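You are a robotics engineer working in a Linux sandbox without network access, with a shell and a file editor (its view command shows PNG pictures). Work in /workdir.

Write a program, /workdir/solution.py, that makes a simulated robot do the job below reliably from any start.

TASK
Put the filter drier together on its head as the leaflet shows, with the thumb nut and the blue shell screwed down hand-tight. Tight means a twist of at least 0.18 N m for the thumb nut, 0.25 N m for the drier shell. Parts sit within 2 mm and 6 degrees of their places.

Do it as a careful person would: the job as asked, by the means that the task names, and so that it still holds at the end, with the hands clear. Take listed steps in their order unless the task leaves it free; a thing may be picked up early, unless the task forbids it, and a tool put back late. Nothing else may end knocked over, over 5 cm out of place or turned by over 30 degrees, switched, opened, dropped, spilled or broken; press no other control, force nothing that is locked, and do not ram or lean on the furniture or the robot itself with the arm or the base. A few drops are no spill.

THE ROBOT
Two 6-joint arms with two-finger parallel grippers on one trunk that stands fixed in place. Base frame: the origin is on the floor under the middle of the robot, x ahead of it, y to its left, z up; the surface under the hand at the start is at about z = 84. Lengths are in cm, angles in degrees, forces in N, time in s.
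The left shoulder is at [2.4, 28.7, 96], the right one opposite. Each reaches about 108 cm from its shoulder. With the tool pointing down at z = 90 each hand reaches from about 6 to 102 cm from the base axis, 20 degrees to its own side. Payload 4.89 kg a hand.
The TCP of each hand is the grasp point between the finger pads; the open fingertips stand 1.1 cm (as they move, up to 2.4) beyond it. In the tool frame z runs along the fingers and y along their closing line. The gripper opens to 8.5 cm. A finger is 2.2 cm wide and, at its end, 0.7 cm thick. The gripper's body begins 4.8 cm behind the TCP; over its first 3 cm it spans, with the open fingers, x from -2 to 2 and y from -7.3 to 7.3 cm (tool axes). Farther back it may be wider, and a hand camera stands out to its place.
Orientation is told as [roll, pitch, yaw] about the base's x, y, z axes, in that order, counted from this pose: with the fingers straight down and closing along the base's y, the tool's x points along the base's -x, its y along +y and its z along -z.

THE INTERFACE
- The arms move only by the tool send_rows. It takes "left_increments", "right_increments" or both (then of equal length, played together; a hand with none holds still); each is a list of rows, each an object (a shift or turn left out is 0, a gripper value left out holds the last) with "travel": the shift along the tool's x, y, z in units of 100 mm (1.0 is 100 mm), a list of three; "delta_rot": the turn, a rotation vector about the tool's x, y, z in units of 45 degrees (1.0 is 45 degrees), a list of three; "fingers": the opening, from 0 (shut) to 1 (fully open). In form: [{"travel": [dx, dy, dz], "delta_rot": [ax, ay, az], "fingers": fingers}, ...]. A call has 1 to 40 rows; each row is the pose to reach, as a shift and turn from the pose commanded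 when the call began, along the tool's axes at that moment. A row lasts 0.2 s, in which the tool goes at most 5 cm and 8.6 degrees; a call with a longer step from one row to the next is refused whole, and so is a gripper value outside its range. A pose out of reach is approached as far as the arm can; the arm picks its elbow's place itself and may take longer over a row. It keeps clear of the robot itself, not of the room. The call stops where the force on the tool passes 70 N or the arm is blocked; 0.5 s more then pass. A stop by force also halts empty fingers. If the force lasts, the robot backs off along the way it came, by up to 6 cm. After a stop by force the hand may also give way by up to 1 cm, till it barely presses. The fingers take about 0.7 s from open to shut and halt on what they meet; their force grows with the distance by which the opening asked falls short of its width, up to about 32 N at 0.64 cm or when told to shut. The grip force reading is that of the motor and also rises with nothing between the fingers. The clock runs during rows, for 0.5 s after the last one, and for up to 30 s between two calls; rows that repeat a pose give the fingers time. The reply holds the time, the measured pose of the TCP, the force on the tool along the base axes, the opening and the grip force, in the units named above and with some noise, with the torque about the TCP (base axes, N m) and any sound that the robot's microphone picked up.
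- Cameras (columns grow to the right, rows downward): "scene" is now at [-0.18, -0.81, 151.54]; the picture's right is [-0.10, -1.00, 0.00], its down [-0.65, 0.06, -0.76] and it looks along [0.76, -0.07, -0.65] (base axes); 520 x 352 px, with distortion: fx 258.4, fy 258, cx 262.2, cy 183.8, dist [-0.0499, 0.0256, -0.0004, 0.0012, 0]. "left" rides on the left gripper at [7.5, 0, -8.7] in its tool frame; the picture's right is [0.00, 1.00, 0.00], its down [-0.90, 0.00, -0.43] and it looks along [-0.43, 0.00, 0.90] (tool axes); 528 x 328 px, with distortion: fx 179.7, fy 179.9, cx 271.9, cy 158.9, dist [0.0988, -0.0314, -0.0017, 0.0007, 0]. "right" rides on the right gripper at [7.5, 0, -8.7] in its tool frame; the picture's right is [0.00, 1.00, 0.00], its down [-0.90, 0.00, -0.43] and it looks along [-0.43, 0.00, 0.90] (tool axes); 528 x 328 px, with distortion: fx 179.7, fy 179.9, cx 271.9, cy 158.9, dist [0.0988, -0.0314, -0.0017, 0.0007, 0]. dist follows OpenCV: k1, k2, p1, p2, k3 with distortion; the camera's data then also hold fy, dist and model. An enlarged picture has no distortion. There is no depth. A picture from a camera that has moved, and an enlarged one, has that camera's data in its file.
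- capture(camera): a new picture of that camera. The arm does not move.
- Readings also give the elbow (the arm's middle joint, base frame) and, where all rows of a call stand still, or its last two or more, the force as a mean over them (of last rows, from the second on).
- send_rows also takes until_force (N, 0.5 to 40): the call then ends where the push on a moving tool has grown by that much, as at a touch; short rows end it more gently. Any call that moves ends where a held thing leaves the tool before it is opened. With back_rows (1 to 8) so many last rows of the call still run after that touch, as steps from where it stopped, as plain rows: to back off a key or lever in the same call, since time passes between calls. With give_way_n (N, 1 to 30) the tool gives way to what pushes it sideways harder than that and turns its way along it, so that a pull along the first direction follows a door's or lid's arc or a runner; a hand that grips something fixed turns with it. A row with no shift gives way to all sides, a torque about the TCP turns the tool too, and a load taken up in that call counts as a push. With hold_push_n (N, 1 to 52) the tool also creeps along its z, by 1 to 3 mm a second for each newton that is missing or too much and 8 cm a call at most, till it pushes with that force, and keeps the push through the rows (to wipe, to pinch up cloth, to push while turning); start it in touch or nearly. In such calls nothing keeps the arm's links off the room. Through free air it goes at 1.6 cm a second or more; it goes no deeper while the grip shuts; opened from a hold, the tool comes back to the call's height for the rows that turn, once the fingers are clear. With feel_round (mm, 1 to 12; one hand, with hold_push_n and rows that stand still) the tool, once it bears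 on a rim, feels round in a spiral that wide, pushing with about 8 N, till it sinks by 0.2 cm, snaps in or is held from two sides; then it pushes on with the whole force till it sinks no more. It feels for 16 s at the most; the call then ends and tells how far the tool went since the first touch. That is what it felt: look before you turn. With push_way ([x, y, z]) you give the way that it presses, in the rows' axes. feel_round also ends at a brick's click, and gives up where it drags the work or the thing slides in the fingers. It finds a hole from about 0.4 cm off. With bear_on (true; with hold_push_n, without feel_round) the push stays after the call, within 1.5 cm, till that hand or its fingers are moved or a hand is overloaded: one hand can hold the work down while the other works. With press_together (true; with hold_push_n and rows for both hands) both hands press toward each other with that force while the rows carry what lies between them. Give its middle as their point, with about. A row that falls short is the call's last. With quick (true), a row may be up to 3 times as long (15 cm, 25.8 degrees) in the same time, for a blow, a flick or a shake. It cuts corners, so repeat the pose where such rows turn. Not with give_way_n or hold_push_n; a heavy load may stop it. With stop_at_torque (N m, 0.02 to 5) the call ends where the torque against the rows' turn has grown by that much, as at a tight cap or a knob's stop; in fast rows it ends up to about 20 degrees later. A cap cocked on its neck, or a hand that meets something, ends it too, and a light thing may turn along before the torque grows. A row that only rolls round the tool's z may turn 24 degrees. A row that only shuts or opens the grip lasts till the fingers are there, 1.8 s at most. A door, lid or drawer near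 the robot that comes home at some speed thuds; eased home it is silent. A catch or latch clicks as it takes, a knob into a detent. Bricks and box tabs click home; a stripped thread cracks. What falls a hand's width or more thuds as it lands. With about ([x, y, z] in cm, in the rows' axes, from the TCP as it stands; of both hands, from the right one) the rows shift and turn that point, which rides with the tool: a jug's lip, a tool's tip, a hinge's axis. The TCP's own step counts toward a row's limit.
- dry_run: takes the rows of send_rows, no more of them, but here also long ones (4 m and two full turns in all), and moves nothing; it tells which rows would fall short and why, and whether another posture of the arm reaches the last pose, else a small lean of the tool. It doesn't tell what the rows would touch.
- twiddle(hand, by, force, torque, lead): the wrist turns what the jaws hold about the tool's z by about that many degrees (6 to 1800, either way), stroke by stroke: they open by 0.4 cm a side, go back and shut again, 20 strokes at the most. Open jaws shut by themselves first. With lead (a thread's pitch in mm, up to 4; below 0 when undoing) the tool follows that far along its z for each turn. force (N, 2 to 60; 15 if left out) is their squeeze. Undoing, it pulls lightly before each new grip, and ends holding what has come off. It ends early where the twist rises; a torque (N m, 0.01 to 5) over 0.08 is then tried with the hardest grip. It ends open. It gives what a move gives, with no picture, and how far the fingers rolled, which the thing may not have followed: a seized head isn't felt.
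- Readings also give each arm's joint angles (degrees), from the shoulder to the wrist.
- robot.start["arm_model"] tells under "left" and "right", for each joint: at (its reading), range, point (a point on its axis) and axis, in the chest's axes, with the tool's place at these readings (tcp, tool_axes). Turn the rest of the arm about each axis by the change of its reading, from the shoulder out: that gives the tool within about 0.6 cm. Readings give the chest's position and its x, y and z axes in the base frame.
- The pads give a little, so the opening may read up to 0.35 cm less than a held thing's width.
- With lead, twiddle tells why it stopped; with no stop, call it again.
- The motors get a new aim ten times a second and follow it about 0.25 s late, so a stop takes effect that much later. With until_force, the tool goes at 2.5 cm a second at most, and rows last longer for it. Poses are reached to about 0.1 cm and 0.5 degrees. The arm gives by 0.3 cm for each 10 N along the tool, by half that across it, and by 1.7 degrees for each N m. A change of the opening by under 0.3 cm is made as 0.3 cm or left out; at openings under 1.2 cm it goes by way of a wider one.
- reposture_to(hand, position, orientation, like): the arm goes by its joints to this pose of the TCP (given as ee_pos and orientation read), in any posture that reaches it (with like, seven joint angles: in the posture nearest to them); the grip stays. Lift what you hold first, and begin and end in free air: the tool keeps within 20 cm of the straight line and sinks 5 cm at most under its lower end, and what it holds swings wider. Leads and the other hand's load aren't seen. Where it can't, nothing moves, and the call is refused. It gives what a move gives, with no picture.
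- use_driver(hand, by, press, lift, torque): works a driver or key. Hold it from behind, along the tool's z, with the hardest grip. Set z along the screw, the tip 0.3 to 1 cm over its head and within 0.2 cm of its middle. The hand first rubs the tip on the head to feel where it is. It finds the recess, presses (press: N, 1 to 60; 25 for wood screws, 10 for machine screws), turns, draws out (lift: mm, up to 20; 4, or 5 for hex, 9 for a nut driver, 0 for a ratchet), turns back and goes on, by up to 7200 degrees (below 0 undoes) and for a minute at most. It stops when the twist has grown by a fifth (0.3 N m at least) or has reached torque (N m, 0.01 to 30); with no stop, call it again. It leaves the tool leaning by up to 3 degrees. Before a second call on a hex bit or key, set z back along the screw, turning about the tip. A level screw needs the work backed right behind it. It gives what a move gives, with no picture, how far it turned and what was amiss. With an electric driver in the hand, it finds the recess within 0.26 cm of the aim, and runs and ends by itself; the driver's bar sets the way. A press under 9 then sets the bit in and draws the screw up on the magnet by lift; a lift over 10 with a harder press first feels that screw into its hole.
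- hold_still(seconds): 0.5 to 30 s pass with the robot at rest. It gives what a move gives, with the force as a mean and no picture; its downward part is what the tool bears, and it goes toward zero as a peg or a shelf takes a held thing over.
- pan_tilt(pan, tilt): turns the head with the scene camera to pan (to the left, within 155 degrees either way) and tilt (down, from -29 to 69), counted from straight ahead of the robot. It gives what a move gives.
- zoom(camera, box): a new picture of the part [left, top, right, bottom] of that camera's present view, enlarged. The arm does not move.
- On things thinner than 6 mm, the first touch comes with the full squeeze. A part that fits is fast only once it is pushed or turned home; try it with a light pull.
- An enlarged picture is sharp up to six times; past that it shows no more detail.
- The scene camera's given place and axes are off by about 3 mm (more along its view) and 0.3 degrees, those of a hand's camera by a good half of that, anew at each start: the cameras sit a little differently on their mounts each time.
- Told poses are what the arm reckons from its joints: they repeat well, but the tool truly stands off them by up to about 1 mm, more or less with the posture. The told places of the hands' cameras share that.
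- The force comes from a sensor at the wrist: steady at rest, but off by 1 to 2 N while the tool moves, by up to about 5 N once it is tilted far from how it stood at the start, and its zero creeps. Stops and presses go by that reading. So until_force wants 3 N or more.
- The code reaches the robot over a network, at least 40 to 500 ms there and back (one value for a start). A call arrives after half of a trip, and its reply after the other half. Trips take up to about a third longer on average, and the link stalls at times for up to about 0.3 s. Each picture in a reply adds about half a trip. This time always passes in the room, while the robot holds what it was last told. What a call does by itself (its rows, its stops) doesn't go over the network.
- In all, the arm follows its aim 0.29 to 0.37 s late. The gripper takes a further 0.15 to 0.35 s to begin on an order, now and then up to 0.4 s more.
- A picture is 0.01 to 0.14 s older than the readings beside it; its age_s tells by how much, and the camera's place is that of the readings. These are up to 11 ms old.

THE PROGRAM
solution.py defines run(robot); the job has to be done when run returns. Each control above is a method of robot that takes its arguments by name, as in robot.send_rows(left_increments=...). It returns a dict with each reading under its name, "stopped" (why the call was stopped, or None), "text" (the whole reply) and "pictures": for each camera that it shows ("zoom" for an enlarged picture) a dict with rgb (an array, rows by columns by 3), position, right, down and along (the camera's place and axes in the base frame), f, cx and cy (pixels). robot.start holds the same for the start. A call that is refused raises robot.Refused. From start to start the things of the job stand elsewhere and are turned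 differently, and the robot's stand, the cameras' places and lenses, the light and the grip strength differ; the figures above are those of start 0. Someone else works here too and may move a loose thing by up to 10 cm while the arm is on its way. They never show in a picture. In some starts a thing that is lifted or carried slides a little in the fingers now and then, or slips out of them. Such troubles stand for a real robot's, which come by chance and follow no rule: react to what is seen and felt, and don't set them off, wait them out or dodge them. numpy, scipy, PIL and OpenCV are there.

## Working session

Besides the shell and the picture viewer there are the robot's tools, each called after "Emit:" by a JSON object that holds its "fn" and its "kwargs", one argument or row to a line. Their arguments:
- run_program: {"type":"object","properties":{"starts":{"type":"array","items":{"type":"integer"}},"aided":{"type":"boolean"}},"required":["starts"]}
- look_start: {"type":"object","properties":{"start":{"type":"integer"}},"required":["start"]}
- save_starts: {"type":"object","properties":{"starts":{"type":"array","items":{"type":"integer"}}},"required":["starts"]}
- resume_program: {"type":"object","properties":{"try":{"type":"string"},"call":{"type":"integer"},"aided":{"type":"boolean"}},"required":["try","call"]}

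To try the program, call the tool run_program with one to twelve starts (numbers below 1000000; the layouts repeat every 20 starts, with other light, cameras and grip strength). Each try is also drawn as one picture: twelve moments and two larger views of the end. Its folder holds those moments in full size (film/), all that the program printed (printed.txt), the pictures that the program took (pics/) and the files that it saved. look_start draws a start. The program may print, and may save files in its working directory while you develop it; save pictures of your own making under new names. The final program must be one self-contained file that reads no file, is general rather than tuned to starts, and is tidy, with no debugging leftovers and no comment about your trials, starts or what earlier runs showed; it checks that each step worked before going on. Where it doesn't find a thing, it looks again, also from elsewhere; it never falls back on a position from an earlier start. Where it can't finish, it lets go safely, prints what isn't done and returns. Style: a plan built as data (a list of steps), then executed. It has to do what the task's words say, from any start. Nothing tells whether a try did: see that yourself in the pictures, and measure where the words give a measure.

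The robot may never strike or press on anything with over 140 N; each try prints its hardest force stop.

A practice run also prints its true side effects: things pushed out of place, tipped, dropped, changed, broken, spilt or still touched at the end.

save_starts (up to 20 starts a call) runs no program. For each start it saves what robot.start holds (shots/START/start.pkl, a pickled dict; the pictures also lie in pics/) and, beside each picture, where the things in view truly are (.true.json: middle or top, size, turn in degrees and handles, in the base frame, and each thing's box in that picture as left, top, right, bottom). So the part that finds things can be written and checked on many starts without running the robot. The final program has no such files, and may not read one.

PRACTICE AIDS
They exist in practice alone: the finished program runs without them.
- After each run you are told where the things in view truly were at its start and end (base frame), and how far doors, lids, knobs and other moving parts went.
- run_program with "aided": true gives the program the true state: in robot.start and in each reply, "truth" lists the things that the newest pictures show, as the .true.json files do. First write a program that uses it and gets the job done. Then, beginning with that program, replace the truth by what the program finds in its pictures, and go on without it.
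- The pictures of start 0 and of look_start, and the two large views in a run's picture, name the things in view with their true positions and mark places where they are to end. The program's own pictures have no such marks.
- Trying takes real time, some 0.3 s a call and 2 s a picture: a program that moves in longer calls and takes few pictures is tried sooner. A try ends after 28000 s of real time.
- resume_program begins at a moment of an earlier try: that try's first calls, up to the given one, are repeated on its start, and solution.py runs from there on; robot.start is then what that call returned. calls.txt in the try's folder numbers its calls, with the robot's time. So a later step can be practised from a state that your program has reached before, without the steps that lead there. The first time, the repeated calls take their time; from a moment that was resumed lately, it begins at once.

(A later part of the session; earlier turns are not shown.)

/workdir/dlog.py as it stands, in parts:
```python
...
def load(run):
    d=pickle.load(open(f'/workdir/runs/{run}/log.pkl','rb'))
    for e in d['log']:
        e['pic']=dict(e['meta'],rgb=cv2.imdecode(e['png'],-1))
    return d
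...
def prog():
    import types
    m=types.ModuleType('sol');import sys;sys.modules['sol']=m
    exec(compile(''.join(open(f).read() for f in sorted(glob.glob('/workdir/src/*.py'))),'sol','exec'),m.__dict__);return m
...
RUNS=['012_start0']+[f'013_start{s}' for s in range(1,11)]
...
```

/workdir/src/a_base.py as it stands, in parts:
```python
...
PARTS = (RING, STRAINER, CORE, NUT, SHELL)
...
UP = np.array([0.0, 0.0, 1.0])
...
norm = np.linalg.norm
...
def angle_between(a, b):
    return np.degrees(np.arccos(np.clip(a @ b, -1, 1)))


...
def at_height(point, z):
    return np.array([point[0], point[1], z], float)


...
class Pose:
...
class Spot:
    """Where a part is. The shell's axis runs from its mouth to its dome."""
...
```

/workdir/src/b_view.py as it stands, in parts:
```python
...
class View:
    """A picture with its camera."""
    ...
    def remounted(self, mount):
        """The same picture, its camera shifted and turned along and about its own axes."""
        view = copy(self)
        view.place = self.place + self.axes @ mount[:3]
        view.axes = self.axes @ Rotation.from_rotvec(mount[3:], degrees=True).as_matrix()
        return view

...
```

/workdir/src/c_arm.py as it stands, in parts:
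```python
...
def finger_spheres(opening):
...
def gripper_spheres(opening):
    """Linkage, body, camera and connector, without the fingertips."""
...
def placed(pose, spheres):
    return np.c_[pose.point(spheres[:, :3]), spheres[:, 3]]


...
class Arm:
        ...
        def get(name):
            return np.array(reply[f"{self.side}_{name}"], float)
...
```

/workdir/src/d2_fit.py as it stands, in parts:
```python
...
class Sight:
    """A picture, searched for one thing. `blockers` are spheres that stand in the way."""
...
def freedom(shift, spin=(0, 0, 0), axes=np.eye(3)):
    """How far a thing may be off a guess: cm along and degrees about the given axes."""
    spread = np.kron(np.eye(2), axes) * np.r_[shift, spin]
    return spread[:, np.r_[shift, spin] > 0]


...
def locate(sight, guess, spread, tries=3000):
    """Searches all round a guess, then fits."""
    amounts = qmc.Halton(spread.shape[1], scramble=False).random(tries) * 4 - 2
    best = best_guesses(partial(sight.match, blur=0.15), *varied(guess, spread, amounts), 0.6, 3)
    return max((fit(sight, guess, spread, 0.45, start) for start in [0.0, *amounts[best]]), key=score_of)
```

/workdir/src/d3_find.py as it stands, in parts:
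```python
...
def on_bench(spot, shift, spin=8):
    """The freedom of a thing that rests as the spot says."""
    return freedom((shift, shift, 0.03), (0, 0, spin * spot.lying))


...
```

```bash
cd /workdir && cat src/f_job.py src/g_look.py src/h_run.py dev_aided.py dlog.py build.py
```

```text
# ---------------------------------------------------------------- the job

TOUCH = 4.0             # N
TWIST_RESERVE = 1.5     # parts are tightened to so many times the least twist


class Job:
    def __init__(self, robot):
        self.robot = robot
        self.arms = [Arm(robot, "left"), Arm(robot, "right")]
        self.scene = Camera(robot)
        self.cameras = {arm: Camera(robot, arm) for arm in self.arms}
        self.room = Room()
        self.rods = {}          # where each arm, by its own reckoning, finds the rod
        self.fitted = []

    # ------------------------------------------------------------ moving

    def travel(self, arm, goal):
        for other in self.arms:
            if other is not arm and self.room.head is not None:
                self.park(other)
        self.drive(arm, goal)

    def drive(self, arm, goal):
        load = arm.held and arm.held.part
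        stopped = arm.play(route(arm, goal, self.room.obstacles(without=load)))
        self.check_hold(arm)
        if stopped:
            raise Setback(f"the {arm.side} arm was stopped on its way: {stopped}")

    def park(self, arm):
        """Up and out to its own side, where it hides nothing."""
        goal = Pose(np.array([36.0, -50.0, 120.0]) * arm.linkage.mirror, FINGERS_DOWN)
        if norm(arm.pose.p - goal.p) > 2:
            self.drive(arm, goal)

    def park_both(self):
        for arm in self.arms:
            self.park(arm)

    def check_hold(self, arm):
        if arm.held and not arm.holds(arm.held.part):
            part, arm.held = arm.held.part, None
            raise Setback(f"the {part.name} slipped out of the fingers")

    # ------------------------------------------------------------ taking and putting

    def pick_up(self, part):
        """Takes a part and returns the arm that holds it."""
        spot = self.find(part)
        for _ in range(4):
            arm, grasp = self.plan_grasp(spot)
            arm.grip(grasp.opening)
            self.travel(arm, grasp.pose.backed(HOVER))
            planned, spot = spot, self.look_at(arm, spot)
            if spot is None:
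                raise Setback(f"the {part.name} is no longer where it was seen")
            self.room.spots[part] = spot
            if norm(spot.centre - planned.centre) < 1.2 and abs(spot.axis @ planned.axis) > 0.97:
                break
        else:
            raise Setback(f"the {part.name} does not stay in one place")
        grasp = min(grasps(spot, self.room), key=lambda g: norm(g.pose.R - grasp.pose.R))
        arm.line(grasp.pose.backed(HOVER), 1.0)
        if arm.line(grasp.pose.backed(0.6), 0.5, until_force=TOUCH):
            arm.line(grasp.pose.backed(HOVER))
            raise Setback(f"the fingers met something on the way to the {part.name}")
        arm.settle(grasp.pose.backed(0.4), grasp.held.centre)
        arm.line(arm.aim.backed(-0.4), 0.15, until_force=TOUCH)
        arm.grip(0)
        if not arm.holds(part):
            arm.grip(grasp.opening)
            arm.line(grasp.pose.backed(HOVER))
            raise Setback(f"the fingers did not close on the {part.name}")
        arm.held = grasp.held
        del self.room.spots[part]
        arm.line(arm.aim.shifted(4 * UP), 1.0)
        self.check_hold(arm)
        return arm

    def plan_grasp(self, spot):
        obstacles = self.room.obstacles(without=spot.part)
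        options = reachable_grasps(self.arms, spot, self.room, obstacles)
        arm, grasp = choose_grasp(options, lambda arm, held: berth_on_head(arm, held, self.room, obstacles)[0])
        if arm is None:
            raise Setback(f"no hand can take the {spot.part.name} where it lies")
        return arm, grasp

    def over_rod(self, arm, z, near):
        """The pose, turned least from `near`, that has the held part's middle on the rod at height z."""
        R = swing(near.R @ arm.held.axis, UP) @ near.R
        return Pose(at_height(self.rods[arm], z) - R @ arm.held.centre, R)

    def lower_onto_head(self, arm):
        part = arm.held.part
        self.look_in_hand(arm)
        _, berth = berth_on_head(arm, arm.held, self.room, self.room.obstacles(without=part))
        if berth is None:
            raise Setback(f"the {part.name} cannot be put on as it is held")
        self.travel(arm, self.over_rod(arm, staging_height(part), berth))
        for _ in range(3):
            self.look_in_hand(arm)
            entry = ROD_TOP + 0.4 + part.height / 2
            arm.settle(self.over_rod(arm, entry, arm.pose), arm.held.centre)
            self.check_hold(arm)
            if self.sink(arm, entry, release_height(arm.held)):
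                break
            arm.line(arm.aim.shifted((staging_height(part) - self.held_height(arm)) * UP), 1.0)
            self.check_hold(arm)
        else:
            raise Setback(f"the {part.name} does not go over the rod")
        self.let_go(arm)

    @staticmethod
    def held_height(arm):
        return arm.pose.point(arm.held.centre)[2]

    def sink(self, arm, start, end):
        """Lowers the held part, slowly where it may meet something. True when it got down."""
        top = arm.aim
        legs = [(start - 1.2, 0.15), (end + 1.0, 0.5), (end - 0.15, 0.15)]
        for z, step in legs:
            if z < self.held_height(arm) - 0.2 and z >= end - 0.15:
                stopped = arm.line(top.shifted((z - start) * UP), step, until_force=TOUCH + 1)
                self.check_hold(arm)
                if stopped:
                    break
        return self.held_height(arm) < end + 0.3

    def let_go(self, arm):
        part = arm.held.part
        self.room.spots[part] = arm.held.out_of(arm.pose)
        arm.held = None
        arm.grip(release_opening(part))
        arm.line(arm.aim.backed(HOVER), 1.0)

    # ------------------------------------------------------------ the steps

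    def put_on(self, part):
        arm = self.pick_up(part)
        self.lower_onto_head(arm)
        self.check_on_head(arm, part, part.rest)
        self.fitted.append(part)

    def upright_over_rod(self, z, opening):
        """The arm and pose best fit to work straight down on the rod's axis."""
        obstacles = self.room.obstacles()
        options = []
        for arm, yaw in product(self.rods, range(0, 360, 30)):
            pose = Pose(at_height(self.rods[arm], z), tool_axes(yaw))
            cost = obstacles.cost(arm, pose.backed(4.5), opening)
            if cost < np.inf:
                away = norm(arm.pose.p - pose.p) / 100
                options.append((cost + away + abs(arm.linkage.solve(pose.backed(4.5))[5]) / 200, arm, pose))
        if not options:
            raise Setback("no hand reaches straight down onto the head")
        return min(options, key=lambda option: option[0])[1:]

    def screw_down(self, part):
        top = self.room.spots[part].centre[2] + part.height / 2
        z = top - (part.height - 0.25 if part is NUT else 3.3) + fingertip(part.width)
        arm, pose = self.upright_over_rod(z, release_opening(part))
        arm.grip(release_opening(part))
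        self.travel(arm, pose.backed(4.5))
        arm.settle(pose.backed(3.8))
        if arm.line(arm.aim.backed(-3.8), 0.5, until_force=TOUCH):
            raise Setback(f"the fingers met something beside the {part.name}")
        arm.settle(pose)
        for _ in range(5):
            stopped = arm.twiddle(by=1800, lead=part.pitch, torque=TWIST_RESERVE * part.tight)
            if stopped:
                break
        arm.line(arm.aim.backed(4.5), 1.0)
        if not stopped or "twist" not in stopped:
            raise Setback(f"the {part.name} does not come tight")
        self.check_on_head(arm, part, part.home)

    def recover(self):
        for arm in self.arms:
            if arm.held:
                raise RuntimeError("held")
            if arm.opening < 0.3:
                arm.grip(2.0)

    # ------------------------------------------------------------ looking

    def calibration_poses(self, arm):
        """Poses over the head that differ as much as they can."""
        obstacles = self.room.obstacles()
        poses = [Pose(at_height(self.room.head, ROD_TOP + 4.5), tool_axes(yaw, tilt))
                 for yaw, tilt in product(range(0, 360, 30), (0, 30, -25))]
        poses = [pose for pose in poses if obstacles.cost(arm, pose, FULL_OPENING) < 1.0]
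        chosen = sorted(poses, key=lambda pose: (round(pose.R[2, 2], 2), -abs(arm.linkage.solve(pose)[5])))[:1]
        while len(chosen) < min(5, len(poses)):
            chosen.append(max(poses, key=lambda pose: min(
                norm(pose.R - other.R) + norm(pose.R[:, 2] - other.R[:, 2]) for other in chosen)))
        return sorted(chosen, key=lambda pose: arm.linkage.solve(pose)[5])


# ---------------------------------------------------------------- the plan

@dataclass
class Step:
    title: str
    action: str
    arguments: tuple = ()
    attempts: int = 6


PLAN = [
    Step("find the head", "find_head"),
    Step("measure the head with the hand cameras", "calibrate"),
    Step("put the sealing ring on", "put_on", (RING,)),
    Step("put the strainer on", "put_on", (STRAINER,)),
    Step("put the desiccant core on", "put_on", (CORE,)),
    Step("put the thumb nut on", "put_on", (NUT,)),
    Step("screw the thumb nut down", "screw_down", (NUT,)),
    Step("put the shell on", "put_on", (SHELL,)),
    Step("screw the shell down", "screw_down", (SHELL,)),
    Step("take the hands clear", "park_both"),
]


def attempt(job, step):
    """Carries a step out, trying again after a setback. True when it is done."""
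    for _ in range(step.attempts):
        try:
            getattr(job, step.action)(*step.arguments)
            return True
        except (Setback, job.robot.Refused) as setback:
            print(f"{step.title}: {setback}")
            job.recover()
    return False


def run(robot):
    job = Job(robot)
    for index, step in enumerate(PLAN):
        if not attempt(job, step):
            print("Not done: " + "; ".join(left.title for left in PLAN[index:]))
            return
    print("The filter drier is assembled and tight.")


# ======== development overlay: true state instead of vision, pictures logged
import json as _json, pickle as _pickle
_LOG=[];_TRUTH={}
_F=open('detail.txt','w')
def _p(*a): print(*a,file=_F,flush=True)
class _Spy:
    def __init__(s,robot): s._r=robot;s.start=robot.start;s.Refused=robot.Refused;s.n=0;s.time=0;s.last=robot.start;s._t(robot.start)
    def _t(s,rep):
        t=rep.get('truth') or []
        t=t if isinstance(t,list) else t.get('things',[])
        s.fresh={x['name']:x for x in t};_TRUTH.update(s.fresh)
    def __getattr__(s,k):
        def call(**kw):
            rep=getattr(s._r,k)(**kw);s.n+=1;s.time=rep.get('time',s.time)
            if rep.get('pictures'):
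                s._t(rep)
                for name,p in rep['pictures'].items():
                    _LOG.append(dict(n=s.n,tag=s.tag,cam=kw['camera'],kind=k,png=cv2.imencode('.png',p['rgb'])[1],meta={a:b for a,b in p.items() if a!='rgb'},truth=dict(_TRUTH),fresh=list(s.fresh),extra=s.extra,
                      arms={a.side:(a.pose.p,a.pose.R,a.opening,a.held and (a.held.part.name,a.held.centre,a.held.axis)) for a in _JOB[0].arms}))
            elif rep.get('stopped') or 'sound' in rep['text'] or 'hear' in rep['text']:
                _p(f'   [{s.n} t={s.time}] {k}:',(rep.get('stopped') or '')[:70],[l for l in rep['text'].split('\n') if not l.startswith(('left','right','chest','head','time','stopped'))])
            return rep
        return call
    tag='';extra=None
_JOB=[]
def _spot(part,hint=None):
    t=_TRUTH[part.name];c=np.array(t['centre'],float)
    if t['tilt']<25 or t['tilt']>155: ax=UP
    elif part is SHELL and hint is not None: ax=hint
    else: ax=heading(float(t['yaw']))
    if part is not SHELL and t['tilt']<3 and c[2]<BENCH+part.height/2+.15: c[2]=BENCH+part.height/2
    return Spot(part,c,ax)
def _find_head(s):
    s.park_both();s.robot.tag='scene';s.scene.capture()
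    s.room.head=np.array(_TRUTH['vice jaw']['centre'])*[1,1,0]+[19,-39,BENCH]
    h=s.room.head;d=h-s.scene.last.place
    s.robot.pan_tilt(pan=float(bearing(d)),tilt=float(np.degrees(np.arctan2(-d[2],norm(d[:2])))));s.scene.capture()
    s.robot.tag='head';s.scene.zoom(drum(h+5*UP,UP,7,10,3))
    s.room.stand=np.array(_TRUTH['sealing ring']['centre'])
    s.room.clutter=np.vstack([slab(h+[26,15,z],0,(1,22),2) for z in range(0,27,2)]+[slab(h+[28,-47,z],-20,(10,9),3) for z in range(0,28,3)]+[slab(h+[-16,39,z],0,(9,8),2) for z in (3,6,9)])
    _survey(s,True)
def _survey(s,tiles=False):
    s.park_both();s.robot.tag='survey';s.scene.capture()
    if tiles:
        for dx,dy in product((-12,12),(-17,17)): s.scene.zoom(slab(s.room.head+[dx,dy,0],0,(14,19),10))
    for p in PARTS:
        if p not in s.fitted: s.room.spots[p]=_spot(p)
def _calibrate(s):
    for arm in s.arms:
        s.robot.tag='calib'
        poses=s.calibration_poses(arm);_p(arm.side,'calib poses',len(poses))
        for pose in poses:
            s.travel(arm,pose);s.cameras[arm].zoom(drum(at_height(s.room.head,BOSS_TOP),UP,3.6,1,2))
        s.rods[arm]=s.room.head
def _find(s,part):
    _survey(s,tiles=part is NUT);return s.room.spots[part]
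def _look_at(s,arm,spot):
    s.robot.tag='look '+spot.part.name;s.robot.extra=(spot.centre,spot.axis)
    s.cameras[arm].close_up(spot,2.0);n=_spot(spot.part)
    _p(f'  look {spot.part.name} {arm.side} t={s.robot.time} n={s.robot.n}',n.centre,'tilt',round(angle_between(arm.pose.R[:,2],-UP)),'q',arm.joints)
    if spot.part.name not in s.robot.fresh or norm(n.centre-spot.centre)>2.5: print('  MOVED',spot.centre,n.centre);return None
    return n
def _look_in_hand(s,arm):
    g=arm.held.out_of(arm.pose);s.robot.tag='hand '+g.part.name;s.robot.extra=(g.centre,g.axis)
    s.cameras[arm].close_up(g,1.0);t=_TRUTH[g.part.name]
    n=Spot(g.part,np.array(t['centre'],float),g.axis).into(arm.pose)
    (print if norm(n.centre-arm.held.centre)>.25 else _p)('  in hand',g.part.name,'shift',(n.centre-arm.held.centre).round(2),'tilt',t['tilt'],'exp',round(angle_between(g.axis,UP)),'open',arm.opening,'q',arm.joints)
    arm.held=n
def _check_on_head(s,arm,part,z):
    g=s.room.seat(part,z);s.robot.tag='seat '+part.name;s.robot.extra=(g.centre,g.axis)
    s.cameras[arm].close_up(g,1.5);t=_TRUTH[part.name]
    _p('  on head',part.name,np.round(t['centre']-g.centre,2),t['tilt'],'t',s.robot.time)
    if norm(t['centre']-g.centre)>.3: raise Setback('not seated')
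    s.room.spots[part]=g
Job.find_head=_find_head;Job.calibrate=_calibrate;Job.find=_find;Job.look_at=_look_at;Job.look_in_hand=_look_in_hand;Job.check_on_head=_check_on_head
_init=Job.__init__
def _init2(s,robot): _init(s,robot);_JOB[:]=[s]
Job.__init__=_init2
_run=run
def run(robot):
    np.set_printoptions(suppress=True,precision=2)
    try: _run(_Spy(robot))
    except Exception:
        import traceback;print(traceback.format_exc()[-700:])
    finally: _pickle.dump(dict(log=_LOG,head=_JOB[0].room.head),open('log.pkl','wb'))
import pickle,cv2,numpy as np,glob
def load(run):
    d=pickle.load(open(f'/workdir/runs/{run}/log.pkl','rb'))
    for e in d['log']:
        e['pic']=dict(e['meta'],rgb=cv2.imdecode(e['png'],-1))
    return d
def mont(ims,out,cols=3,scale=1.0,labels=None):
    ims=[cv2.resize(np.clip(np.asarray(i),0,255).astype(np.uint8),None,fx=scale,fy=scale,interpolation=cv2.INTER_AREA if scale<1 else cv2.INTER_LINEAR) for i in ims]
    ims=[np.dstack([i]*3) if i.ndim==2 else i for i in ims]
    h=max(i.shape[0] for i in ims);w=max(i.shape[1] for i in ims);rows=-(-len(ims)//cols)
    M=np.zeros((rows*h,cols*w,3),np.uint8)
    for k,i in enumerate(ims):
        y,x=k//cols*h,k%cols*w;M[y:y+i.shape[0],x:x+i.shape[1]]=i
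        if labels:
            cv2.putText(M,str(labels[k]),(x+3,y+13),0,.42,(0,0,0),3);cv2.putText(M,str(labels[k]),(x+3,y+13),0,.42,(255,255,0),1)
    cv2.imwrite('/workdir/v/'+out,M[...,::-1])
def prog():
    import types
    m=types.ModuleType('sol');import sys;sys.modules['sol']=m
    exec(compile(''.join(open(f).read() for f in sorted(glob.glob('/workdir/src/*.py'))),'sol','exec'),m.__dict__);return m
def draw(sight,spot,gamma=.7,color=(255,0,255),im=None):
    im=(255*(sight.view.rgb/255)**gamma).astype(np.uint8).copy() if im is None else im
    pts,px,n,w=sight.trace(spot.centre,spot.axis);u=sight.unblocked(pts)
    for p,a,b in zip(px,w,u):
        if a>0 and np.all(abs(p)<5000): cv2.circle(im,tuple(int(round(v*16)) for v in p),20,color if b else (0,255,255),-1,cv2.LINE_AA,4)
    return im
RUNS=['012_start0']+[f'013_start{s}' for s in range(1,11)]
np.set_printoptions(suppress=True,precision=2,linewidth=170)
import sys,glob
s=''.join(open(f).read() for f in sorted(glob.glob('/workdir/src/*.py')))
for f in sys.argv[1:]: s+=open(f).read()
open('/workdir/solution.py','w').write(s);compile(s,'solution.py','exec');print(len(s.split('\n')),'lines')
```

```bash
cd /workdir && cat t_loc.py t_glob.py t_cal.py t_mask.py; ls runs; ls runs/013_start1; ls shots | head -30; ls shots/0 shots/0/pics
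```

```text
from dlog import *
import sys,time
S=prog();globals().update({k:v for k,v in vars(S).items() if not k.startswith('__')})
M=pickle.load(open('v/mounts.pkl','rb'));rng=np.random.default_rng(0)
kind=sys.argv[1];ims=[];L=[];E={}
for part in PARTS:
  if len(sys.argv)>2 and sys.argv[2] not in part.name: continue
  for run in RUNS:
    d=load(run)
    for e in d['log']:
        if e['tag']==kind+' '+part.name:
            m,off=M[run,e['cam']];v=View(e['pic']).remounted(m)
            p,R,op,held=e['arms'][e['cam']];pose=Pose(p,R)
            bl=placed(pose,np.vstack([finger_spheres(op),gripper_spheres(op)]))
            t=e['truth'][part.name];c=np.array(t['centre'])+off;ax=e['extra'][1]
            if kind=='look' and part is CORE and t['tilt']>10: continue
            s=Sight(v,part,bl)
            if kind=='look': sp=freedom((.6,.6,.03),(0,0,6 if part is SHELL else 0));g=Spot(part,e['extra'][0]+rng.normal(0,.4,3)*[1,1,0],ax)
            if kind=='hand': sp=freedom((.3,.06,.2),(5 if part is RING else .4,2,5 if part is RING else .4),R);g=Spot(part,e['extra'][0]+R@(rng.normal(0,.2,3)*[1,0,1]),ax)
            if kind=='seat': sp=freedom((.08,.08,.5),(5,5,0) if part is RING else (1,1,0));g=Spot(part,e['extra'][0]+rng.normal(0,.3)*UP,ax)
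            t0=time.time();f=locate(s,g,sp)
            err=f.centre-c
            E.setdefault(part.name,[]).append(np.r_[err@R if kind=='hand' else err,err[:2]@R[:2,0]/norm(R[:2,0]) if kind=='hand' else 0,angle_between(f.axis,UP)-t['tilt'],f.score])
            if len(sys.argv)>2: print(f'{part.name[-6:]:7}',run[9:],e['cam'][0],err@R if kind=='hand' else err,'ang %.1f true tilt %d mine %.1f score %.2f'%(angle_between(f.axis,ax),t['tilt'],angle_between(f.axis,UP),f.score),'flip %.2f'%locate(s,g.flipped(),sp).score if part is SHELL else '')
            ims.append(draw(s,f));L.append(run[9:])
k=np.linspace(0,len(ims)-1,min(9,len(ims))).astype(int)
mont([ims[i] for i in k],'a.png',3,.9,[L[i] for i in k])
for k,a in E.items(): a=np.array(a);print(f'{k:15}',len(a),'mean',a.mean(0),'std',a.std(0),'min score %.2f'%a[:,-1].min())
from dlog import *
import sys,time
S=prog();globals().update({k:v for k,v in vars(S).items() if not k.startswith('__')})
ims=[];T={}
for run in RUNS:
    d=load(run);h=d['head']
    es=[e for e in d['log'] if e['tag']=='survey' and e['kind']=='zoom'][:4]
    v=stitched([View(e['pic']) for e in es]);cells=slab(h+[2,0,0],0,(30,36),.4);out=[];im=None
    for part in (HEAD,STAND)+PARTS:
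        t0=time.time();sp=sorted(search(v,part,h+[2,0,0],(30,36)),key=lambda s:-s.score);T.setdefault(part.name,[]).append(time.time()-t0)
        c=h if part is HEAD else h+[-9,14,0] if part is STAND else np.array(es[0]['truth'][part.name]['centre'])
        good=[s for s in sp if norm(s.centre-c)<1.5];bad=[s for s in sp if norm(s.centre-c)>(6 if part in(SHELL,HEAD,STAND) else 2.5)]
        txt=f"{part.name.split()[-1][:5]} {good[0].score if good else -1:.2f}/{bad[0].score if bad else 0:.2f}"
        if part is SHELL and good:
            ax=heading(es[0]['truth'][part.name]['yaw']);txt+=' dir %.2f/%.2f'%(max([s.score for s in good if s.axis@ax>0]+[0]),max([s.score for s in good if s.axis@ax<0]+[0]))
            near=ax@unit(v.place-c)
        if part is STAND and good: txt+=str((good[0].centre-c)[:2].round(1))+'%.0f'%bearing(good[0].axis)
        out.append(txt)
        s=Sight(v,part)
        if good: im=draw(s,good[0],im=im)
        if bad and part in(STAND,SHELL): im=draw(s,bad[0],im=im,color=(255,0,0))
    print(run[9:],' '.join(out));ims.append(im)
print({k:round(np.mean(t),2) for k,t in T.items()})
mont([ims[i] for i in (0,3,6,8)],'a.png',2,.62)
from dlog import *
S=prog();globals().update({k:v for k,v in vars(S).items() if not k.startswith('__')})
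M={}
for run in RUNS:
    d=load(run);h=d['head']
    for cam in ('left','right'):
        m,c=solve_mount([View(e['pic']) for e in d['log'] if e['tag']=='calib' and e['cam']==cam],Spot(HEAD,h+[.3,-.2,0],heading(1.)))
        M[run,cam]=m,c-h;print(run,cam,m,c-h)
pickle.dump(M,open('v/mounts.pkl','wb'))
from dlog import *
S=prog();globals().update({k:v for k,v in vars(S).items() if not k.startswith('__')})
ims=[]
for run in RUNS[:]:
    d=load(run);h=d['head']
    e=[e for e in d['log'] if e['tag']=='survey' and e['kind']=='capture'][0];v=View(e['pic'])
    r=Room();r.head=h;r.stand=h+[-9,14,0]
    kit=[r.head_points(),r.stand_points()]+[Spot(p,np.array(e['truth'][p.name]['centre']),heading(e['truth'][p.name]['yaw']) if p is SHELL else UP).surface() for p in PARTS]
    c=find_clutter(v,h,kit)
    im=np.zeros((260,360,3));f=lambda p:(int(180-(p[1]-h[1])*2.7),int(160-(p[0]-h[0])*2.7))
    for p in c: cv2.circle(im,f(p),2,(80+(p[2]-84)*6,(p[2]-84)*8,60),-1)
    for k in kit:
        for p in k[::5]: cv2.circle(im,f(p),1,(90,160,255),-1)
    ims.append(im)
mont(ims,'a.png',4,1.)
002_start1
003_start1
004_start1
005_start1
006_start1
007_start1
008_start1
009_start1
010_start1
011_start0
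012_start0
013_start1
013_start10
013_start2
013_start3
013_start4
013_start5
013_start6
013_start7
013_start8
013_start9
calls.txt
detail.txt
film
film.png
log.pkl
pics
printed.txt
solution.py
0
1
10
11
12
13
14
15
16
17
18
19
2
3
4
5
6
7
8
9
shots/0:
pics
start.pkl

shots/0/pics:
000_left.json
000_left.png
000_left.true.json
000_right.json
000_right.png
000_right.true.json
000_scene.json
000_scene.png
000_scene.true.json
```

View /workdir/start0/pics/000_scene.png

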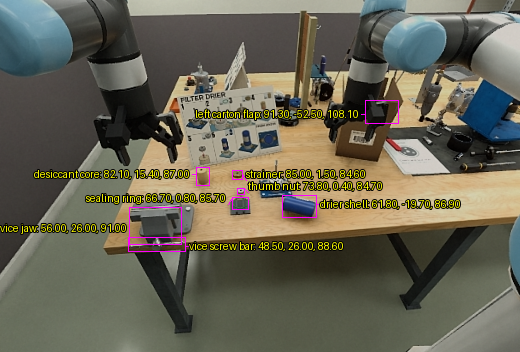

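```bash
cd /workdir && for r in runs/012_start0 runs/013_start{1,2,3,4,5,6,7,8,9,10}; do echo "== $r"; grep -h "in hand\|MOVED\|slipped" $r/printed.txt | cut -c1-150; grep -h "left the tool\|thud" $r/detail.txt | cut -c1-200; done; sed -n 1,40p runs/013_start4/detail.txt | cut -c1-220
```

```text
== runs/012_start0
  in hand sealing ring shift [-0.07 -0.08 -0.16] tilt 3 exp 0 open 0.67 q [ 11.7  30.6  91.3 127.8  62.8  13.3]
  in hand sealing ring shift [0.03 0.02 0.01] tilt 4 exp 0 open 0.67 q [19.8 51.  39.1 92.6 62.   5.6]
  in hand strainer shift [-0.05 -0.02 -0.  ] tilt 0 exp 0 open 4.27 q [ 18.8  50.1  59.7 129.8  91.1   3.7]
  in hand strainer shift [-0.04  0.01 -0.03] tilt 0 exp 0 open 4.27 q [ 29.8  44.9  51.3 115.9  89.9  -0.1]
  in hand desiccant core shift [-0.09 -0.08  0.02] tilt 0 exp 0 open 4.2 q [ 28.9  61.2  34.3 115.7  89.7  -0.9]
  in hand desiccant core shift [ 0.05 -0.02 -0.01] tilt 0 exp 0 open 4.2 q [ 12.1  24.2  80.7 125.   88.8  -2.9]
  in hand thumb nut shift [ 0.03 -0.06 -0.01] tilt 0 exp 0 open 2.57 q [ 22.3  46.9  58.3 105.1  89.9  22.2]
  in hand thumb nut shift [ 0.09 -0.02  0.02] tilt 0 exp 0 open 2.57 q [12.6 35.5 60.3 95.7 90.2 -2.5]
  in hand drier shell shift [-0.01 -0.04 -0.03] tilt 90 exp 90 open 5.76 q [-10.3  16.4 125.8 157.5  47.2 111.8]
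  in hand drier shell shift [ 0.05 -0.05  0.01] tilt 1 exp 0 open 5.76 q [ 11.8  19.7  98.4 163.1  87.9  -2.3]
== runs/013_start1
== runs/013_start2
put the desiccant core on: the desiccant core slipped out of the fingers
   [98 t=196.6] send_rows: stopped in row 9 (right hand): the held thing left the tool; the comma ['heard: thud']
== runs/013_start3
== runs/013_start4
== runs/013_start5
put the sealing ring on: the sealing ring slipped out of the fingers
   [48 t=86.7] send_rows: stopped in row 9 (left hand): the held thing left the tool; the comman []
== runs/013_start6
== runs/013_start7
== runs/013_start8
== runs/013_start9
  in hand sealing ring shift [-0.02 -0.05 -0.31] tilt 6 exp 0 open 0.67 q [  3.9   8.9 121.6 132.3  62.    4.2]
== runs/013_start10
left calib poses 5
right calib poses 5
  look sealing ring right t=83.1 n=38 [55.9  5.8 85.7] tilt 28 q [ 17.8  20.9 105.2 135.3  63.7  20.2]
  in hand sealing ring shift [ 0.04  0.   -0.05] tilt 2 exp 0 open 0.67 q [ 20.5  23.8 103.5 137.8  64.1  23.1]
  in hand sealing ring shift [-0.08 -0.   -0.01] tilt 2 exp 0 open 0.67 q [  5.5  18.9  91.2 113.   62.3   6.4]
  on head sealing ring [0. 0. 0.] 0 t 119.9
  look strainer right t=134.5 n=63 [ 52.3 -15.8  84.6] tilt 30 q [ 25.1  29.9  83.9  88.4 106.9 -31.2]
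  in hand strainer shift [0.12 0.03 0.03] tilt 0 exp 0 open 4.27 q [ 23.4  27.1  90.3  92.5 107.6 -32.8]
  in hand strainer shift [-0.07 -0.02 -0.05] tilt 0 exp 0 open 4.27 q [18.  48.7 34.8 53.7 88.4  2.4]
   [79 t=167.4] send_rows: stopped in row 9 (right hand): the force on the tool changed by as muc []
  on head strainer [0. 0. 0.] 0 t 171.2
  look desiccant core right t=185.9 n=87 [57.3 16.7 87. ] tilt 0 q [ 38.9  42.   59.6 101.6  90.1 -36. ]
  in hand desiccant core shift [0.07 0.03 0.04] tilt 0 exp 0 open 4.15 q [ 39.   42.7  61.2 103.9  90.  -36. ]
  in hand desiccant core shift [-0.01 -0.   -0.05] tilt 0 exp 0 open 4.15 q [18.7 25.  72.2 97.1 90.3  3.7]
  on head desiccant core [0. 0. 0.] 0 t 221.0
  look thumb nut left t=238.0 n=114 [54.4  -9.6  84.65] tilt 0 q [ 35.8  33.2  78.9 112.1  90.    6. ]
  in hand thumb nut shift [-0.03 -0.02 -0.01] tilt 0 exp 0 open 2.57 q [ 35.9  34.1  80.7 114.8  90.    6.1]
  in hand thumb nut shift [-0.    0.04 -0.02] tilt 0 exp 0 open 2.57 q [30.2 39.6 53.4 93.  90.   0.4]
   [129 t=263.5] send_rows: stopped in row 9 (left hand): the force on the tool changed by as much []
  in hand thumb nut shift [-0.02 -0.09  0.02] tilt 0 exp 0 open 2.57 q [30.3 39.5 53.6 93.1 90.   0.5]
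  on head thumb nut [0. 0. 0.] 0 t 276.2
   [149 t=463.9] twiddle: the twist at the wrist rose to the torque asked for ['fingers rolled: 247.0', 'strokes: 5']
  on head thumb nut [ 0.    0.   -0.05] 0 t 466.0
  look drier shell right t=480.6 n=156 [76.9  1.3 86.9] tilt 25 q [  31.8   46.9   60.8  116.3  113.4 -111. ]
  in hand drier shell shift [0.03 0.04 0.03] tilt 90 exp 90 open 5.71 q [  30.    48.3   60.5  118.2  113.1 -112.9]
  in hand drier shell shift [-0.   -0.02 -0.06] tilt 0 exp 0 open 5.71 q [ 20.4  17.9 117.5 200.3  94.8   2.1]
   [171 t=515.1] send_rows: stopped in row 9 (right hand): the force on the tool changed by as muc []
  on head drier shell [0. 0. 0.] 0 t 519.1
   [185 t=624.1] twiddle: the twist at the wrist rose to the torque asked for ['fingers rolled: 24.0', 'strokes: 2']
  on head drier shell [ 0.    0.   -0.05] 0 t 626.2grep: runs/012_start0/detail.txt: No such file or directory
```

```bash
cd /workdir && cat > t_lay.py <<'E'
from dlog import *
import json
for s in range(20):
    t=json.load(open(f'shots/{s}/pics/000_scene.true.json'));t=t if isinstance(t,list) else t['things']
    T={x['name']:x for x in t}
    h=np.array(T['vice jaw']['centre'])[:2]+[19,-39] if 'vice jaw' in T else np.zeros(2)
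    print(s,h,*[f"{n.split()[-1][:5]}{(np.array(T[n]['centre'][:2])-h).round(0)}" if n in T else n+'?' for n in ('strainer','desiccant core','thumb nut','drier shell')],T.get('drier shell',{}).get('yaw'))
E
python3 t_lay.py
```

```text
0 [ 75. -13.] strai[10. 14.] core[ 7. 28.] nut[-1. 13.] shell[-13.  -7.] -116.0
1 [60. -3.] strai[-14.   0.] core[-16.  21.] nut[ -3. -13.] shell[ 12. -20.] -137.0
2 [60.  2.] strai[ -7. -20.] core[-12.  -4.] nut[ 2. 14.] shell[-19.   8.] -53.0
3 [75. -3.] strai[-11.   2.] core[ 6. 10.] nut[-17.  -0.] shell[  2. -11.] 157.0
4 [65. -8.] strai[-13.  -8.] core[-8. 25.] nut[-11.  -2.] shell[12.  9.] 141.0
5 [60.  7.] strai[-11.   7.] core[ -6. -10.] nut[-13.   0.] shell[ -8. -20.] 33.0
6 [70. -8.] strai[-18.   6.] core[-10.  -9.] nut[ 7. -9.] shell[  2. -21.] -56.0
7 [70.  2.] strai[ 5. 23.] core[-13.   0.] nut[-1.  9.] shell[-11. -11.] -104.0
8 [80. -8.] strai[ 2. 26.] core[9. 6.] nut[-16.   4.] shell[ 3. 14.] 176.0
9 [60. -3.] strai[-6. 23.] core[7. 4.] nut[-0. 10.] shell[ -7. -10.] -42.0
10 [60.  7.] strai[ 5. 18.] core[-12.   1.] nut[ 1. 10.] shell[13.  6.] -133.0
11 [65. -3.] strai[  0. -19.] core[-16.  -0.] nut[-17.  22.] shell[-12. -25.] -35.0
12 [75. -3.] strai[-16.   5.] core[12.  5.] nut[-13.  -2.] shell[ 1. 15.] 67.0
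13 [65.  2.] strai[-1. 16.] core[-15.  22.] nut[10. -2.] shell[ -5. -15.] -19.0
14 [75.  2.] strai[ 3. 14.] core[-17.  12.] nut[10. 10.] shell[-14.  -2.] -127.0
15 [70. -8.] strai[-12.   6.] core[ 4. 19.] nut[ 1. 10.] shell[ 4. -9.] 5.0
16 [80.  2.] strai[ 8. 13.] core[-8.  6.] nut[-11. -10.] shell[-17.   1.] 79.0
17 [ 65. -13.] strai[-1. 12.] core[ 6. 24.] nut[ 9. 11.] shell[  2. -20.] -29.0
18 [65.  7.] strai[-12.  -0.] core[-5. 23.] nut[ 6. 10.] shell[-13. -13.] 156.0
19 [ 70. -13.] strai[13.  9.] core[-15.   5.] nut[ -6. -14.] shell[  8. -10.] -17.0
```

```bash
cd /workdir && cat > t_neg.py <<'E'
from dlog import *
import sys,time
S=prog();globals().update({k:v for k,v in vars(S).items() if not k.startswith('__')})
M=pickle.load(open('v/mounts.pkl','rb'))
# on-head: hypothesis of the next part on the picture of the previous one; close look: loose vs resting
for run in RUNS:
    d=load(run);out=[]
    for e in d['log']:
        for k,part in enumerate(PARTS):
            if e['tag'] not in('seat '+part.name,'look '+part.name): continue
            m,off=M[run,e['cam']];v=View(e['pic']).remounted(m)
            p,R,op,held=e['arms'][e['cam']];pose=Pose(p,R)
            bl=placed(pose,np.vstack([finger_spheres(op),gripper_spheres(op)]))
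            if e['tag'][0]=='s' and k<4:
                n=PARTS[k+1];f=locate(Sight(v,n,bl),Spot(n,at_height(d['head']+off,n.rest),UP),freedom((.08,.08,.4),(1,1,0)))
                out.append('no-%s %.2f(%.1f)'%(n.name.split()[-1][:4],f.score,f.centre[2]-n.rest))
            if e['tag'][0]=='l':
                g=Spot(part,e['extra'][0]+[.5,-.4,0],e['extra'][1]);s=Sight(v,part,bl);t0=time.time()
                a=locate(s,g,on_bench(g,1.0));b=locate(s,g,freedom((1,1,.8),(14,14,14)),20000)
                out.append('%s %.2f/%.2f(%.1f,%.0f)'%(part.name.split()[-1][:4],a.score,b.score,norm(a.centre-b.centre),angle_between(a.axis,b.axis)))
    print(run[9:],' '.join(out),'%.1fs'%(time.time()-t0))
E
python3 t_neg.py
```

```text
0 ring 0.87/0.87(0.0,1) no-stra 0.25(-1.3) stra 0.77/0.80(0.4,2) no-core 0.21(-1.1) core 0.67/0.69(0.2,0) no-nut 0.14(-0.4) nut 0.77/0.77(0.7,21) no-shel 0.09(-0.1) no-shel 0.09(-0.3) shel 0.64/0.85(0.2,3) 0.7s
1 ring 0.86/0.86(0.1,0) no-stra 0.23(-1.0) 0.6s
2 ring 0.89/0.89(0.1,0) no-stra 0.25(-1.2) stra 0.79/0.85(0.4,10) no-core 0.35(0.2) core 0.65/0.69(0.2,1) core 0.27/0.38(0.6,14) core 0.26/0.32(0.5,14) core 0.24/0.33(0.5,14) core 0.26/0.40(0.3,14) core 0.27/0.36(0.4,14) 0.7s
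3 ring 0.89/0.89(0.1,0) no-stra 0.29(-1.0) 0.6s
4 ring 0.87/0.88(0.0,0) no-stra 0.19(-1.3) stra 0.87/0.93(0.3,3) no-core 0.39(0.1) core 0.75/0.76(0.1,0) no-nut 0.15(-0.3) nut 0.82/0.81(0.6,22) no-shel 0.11(-0.1) no-shel 0.18(-0.2) shel 0.91/0.89(0.1,2) 0.6s
5 ring 0.86/0.87(0.1,0) 0.5s
6 ring 0.90/0.90(0.0,0) no-stra 0.20(-1.3) 0.7s
7 ring 0.89/0.90(0.1,0) no-stra 0.20(-1.2) stra 0.75/0.81(0.4,2) no-core 0.43(1.0) core 0.68/0.61(1.3,25) no-nut 0.18(-0.3) nut 0.82/0.82(0.1,1) no-shel 0.07(-1.2) no-shel 0.17(-0.4) shel 0.76/0.83(0.2,3) 0.8s
8 ring 0.92/0.92(0.1,0) no-stra 0.34(-1.1) 0.8s
9 ring 0.89/0.89(0.0,1) no-stra 0.31(-0.9) 0.7s
10 ring 0.89/0.89(0.0,0) no-stra 0.25(-1.1) stra 0.81/0.85(0.3,7) no-core 0.37(0.0) core 0.64/0.54(1.3,23) no-nut 0.21(-0.6) nut 0.80/0.79(0.7,22) no-shel 0.03(0.6) no-shel 0.08(0.3) shel 0.90/0.90(0.2,1) 0.7s
```

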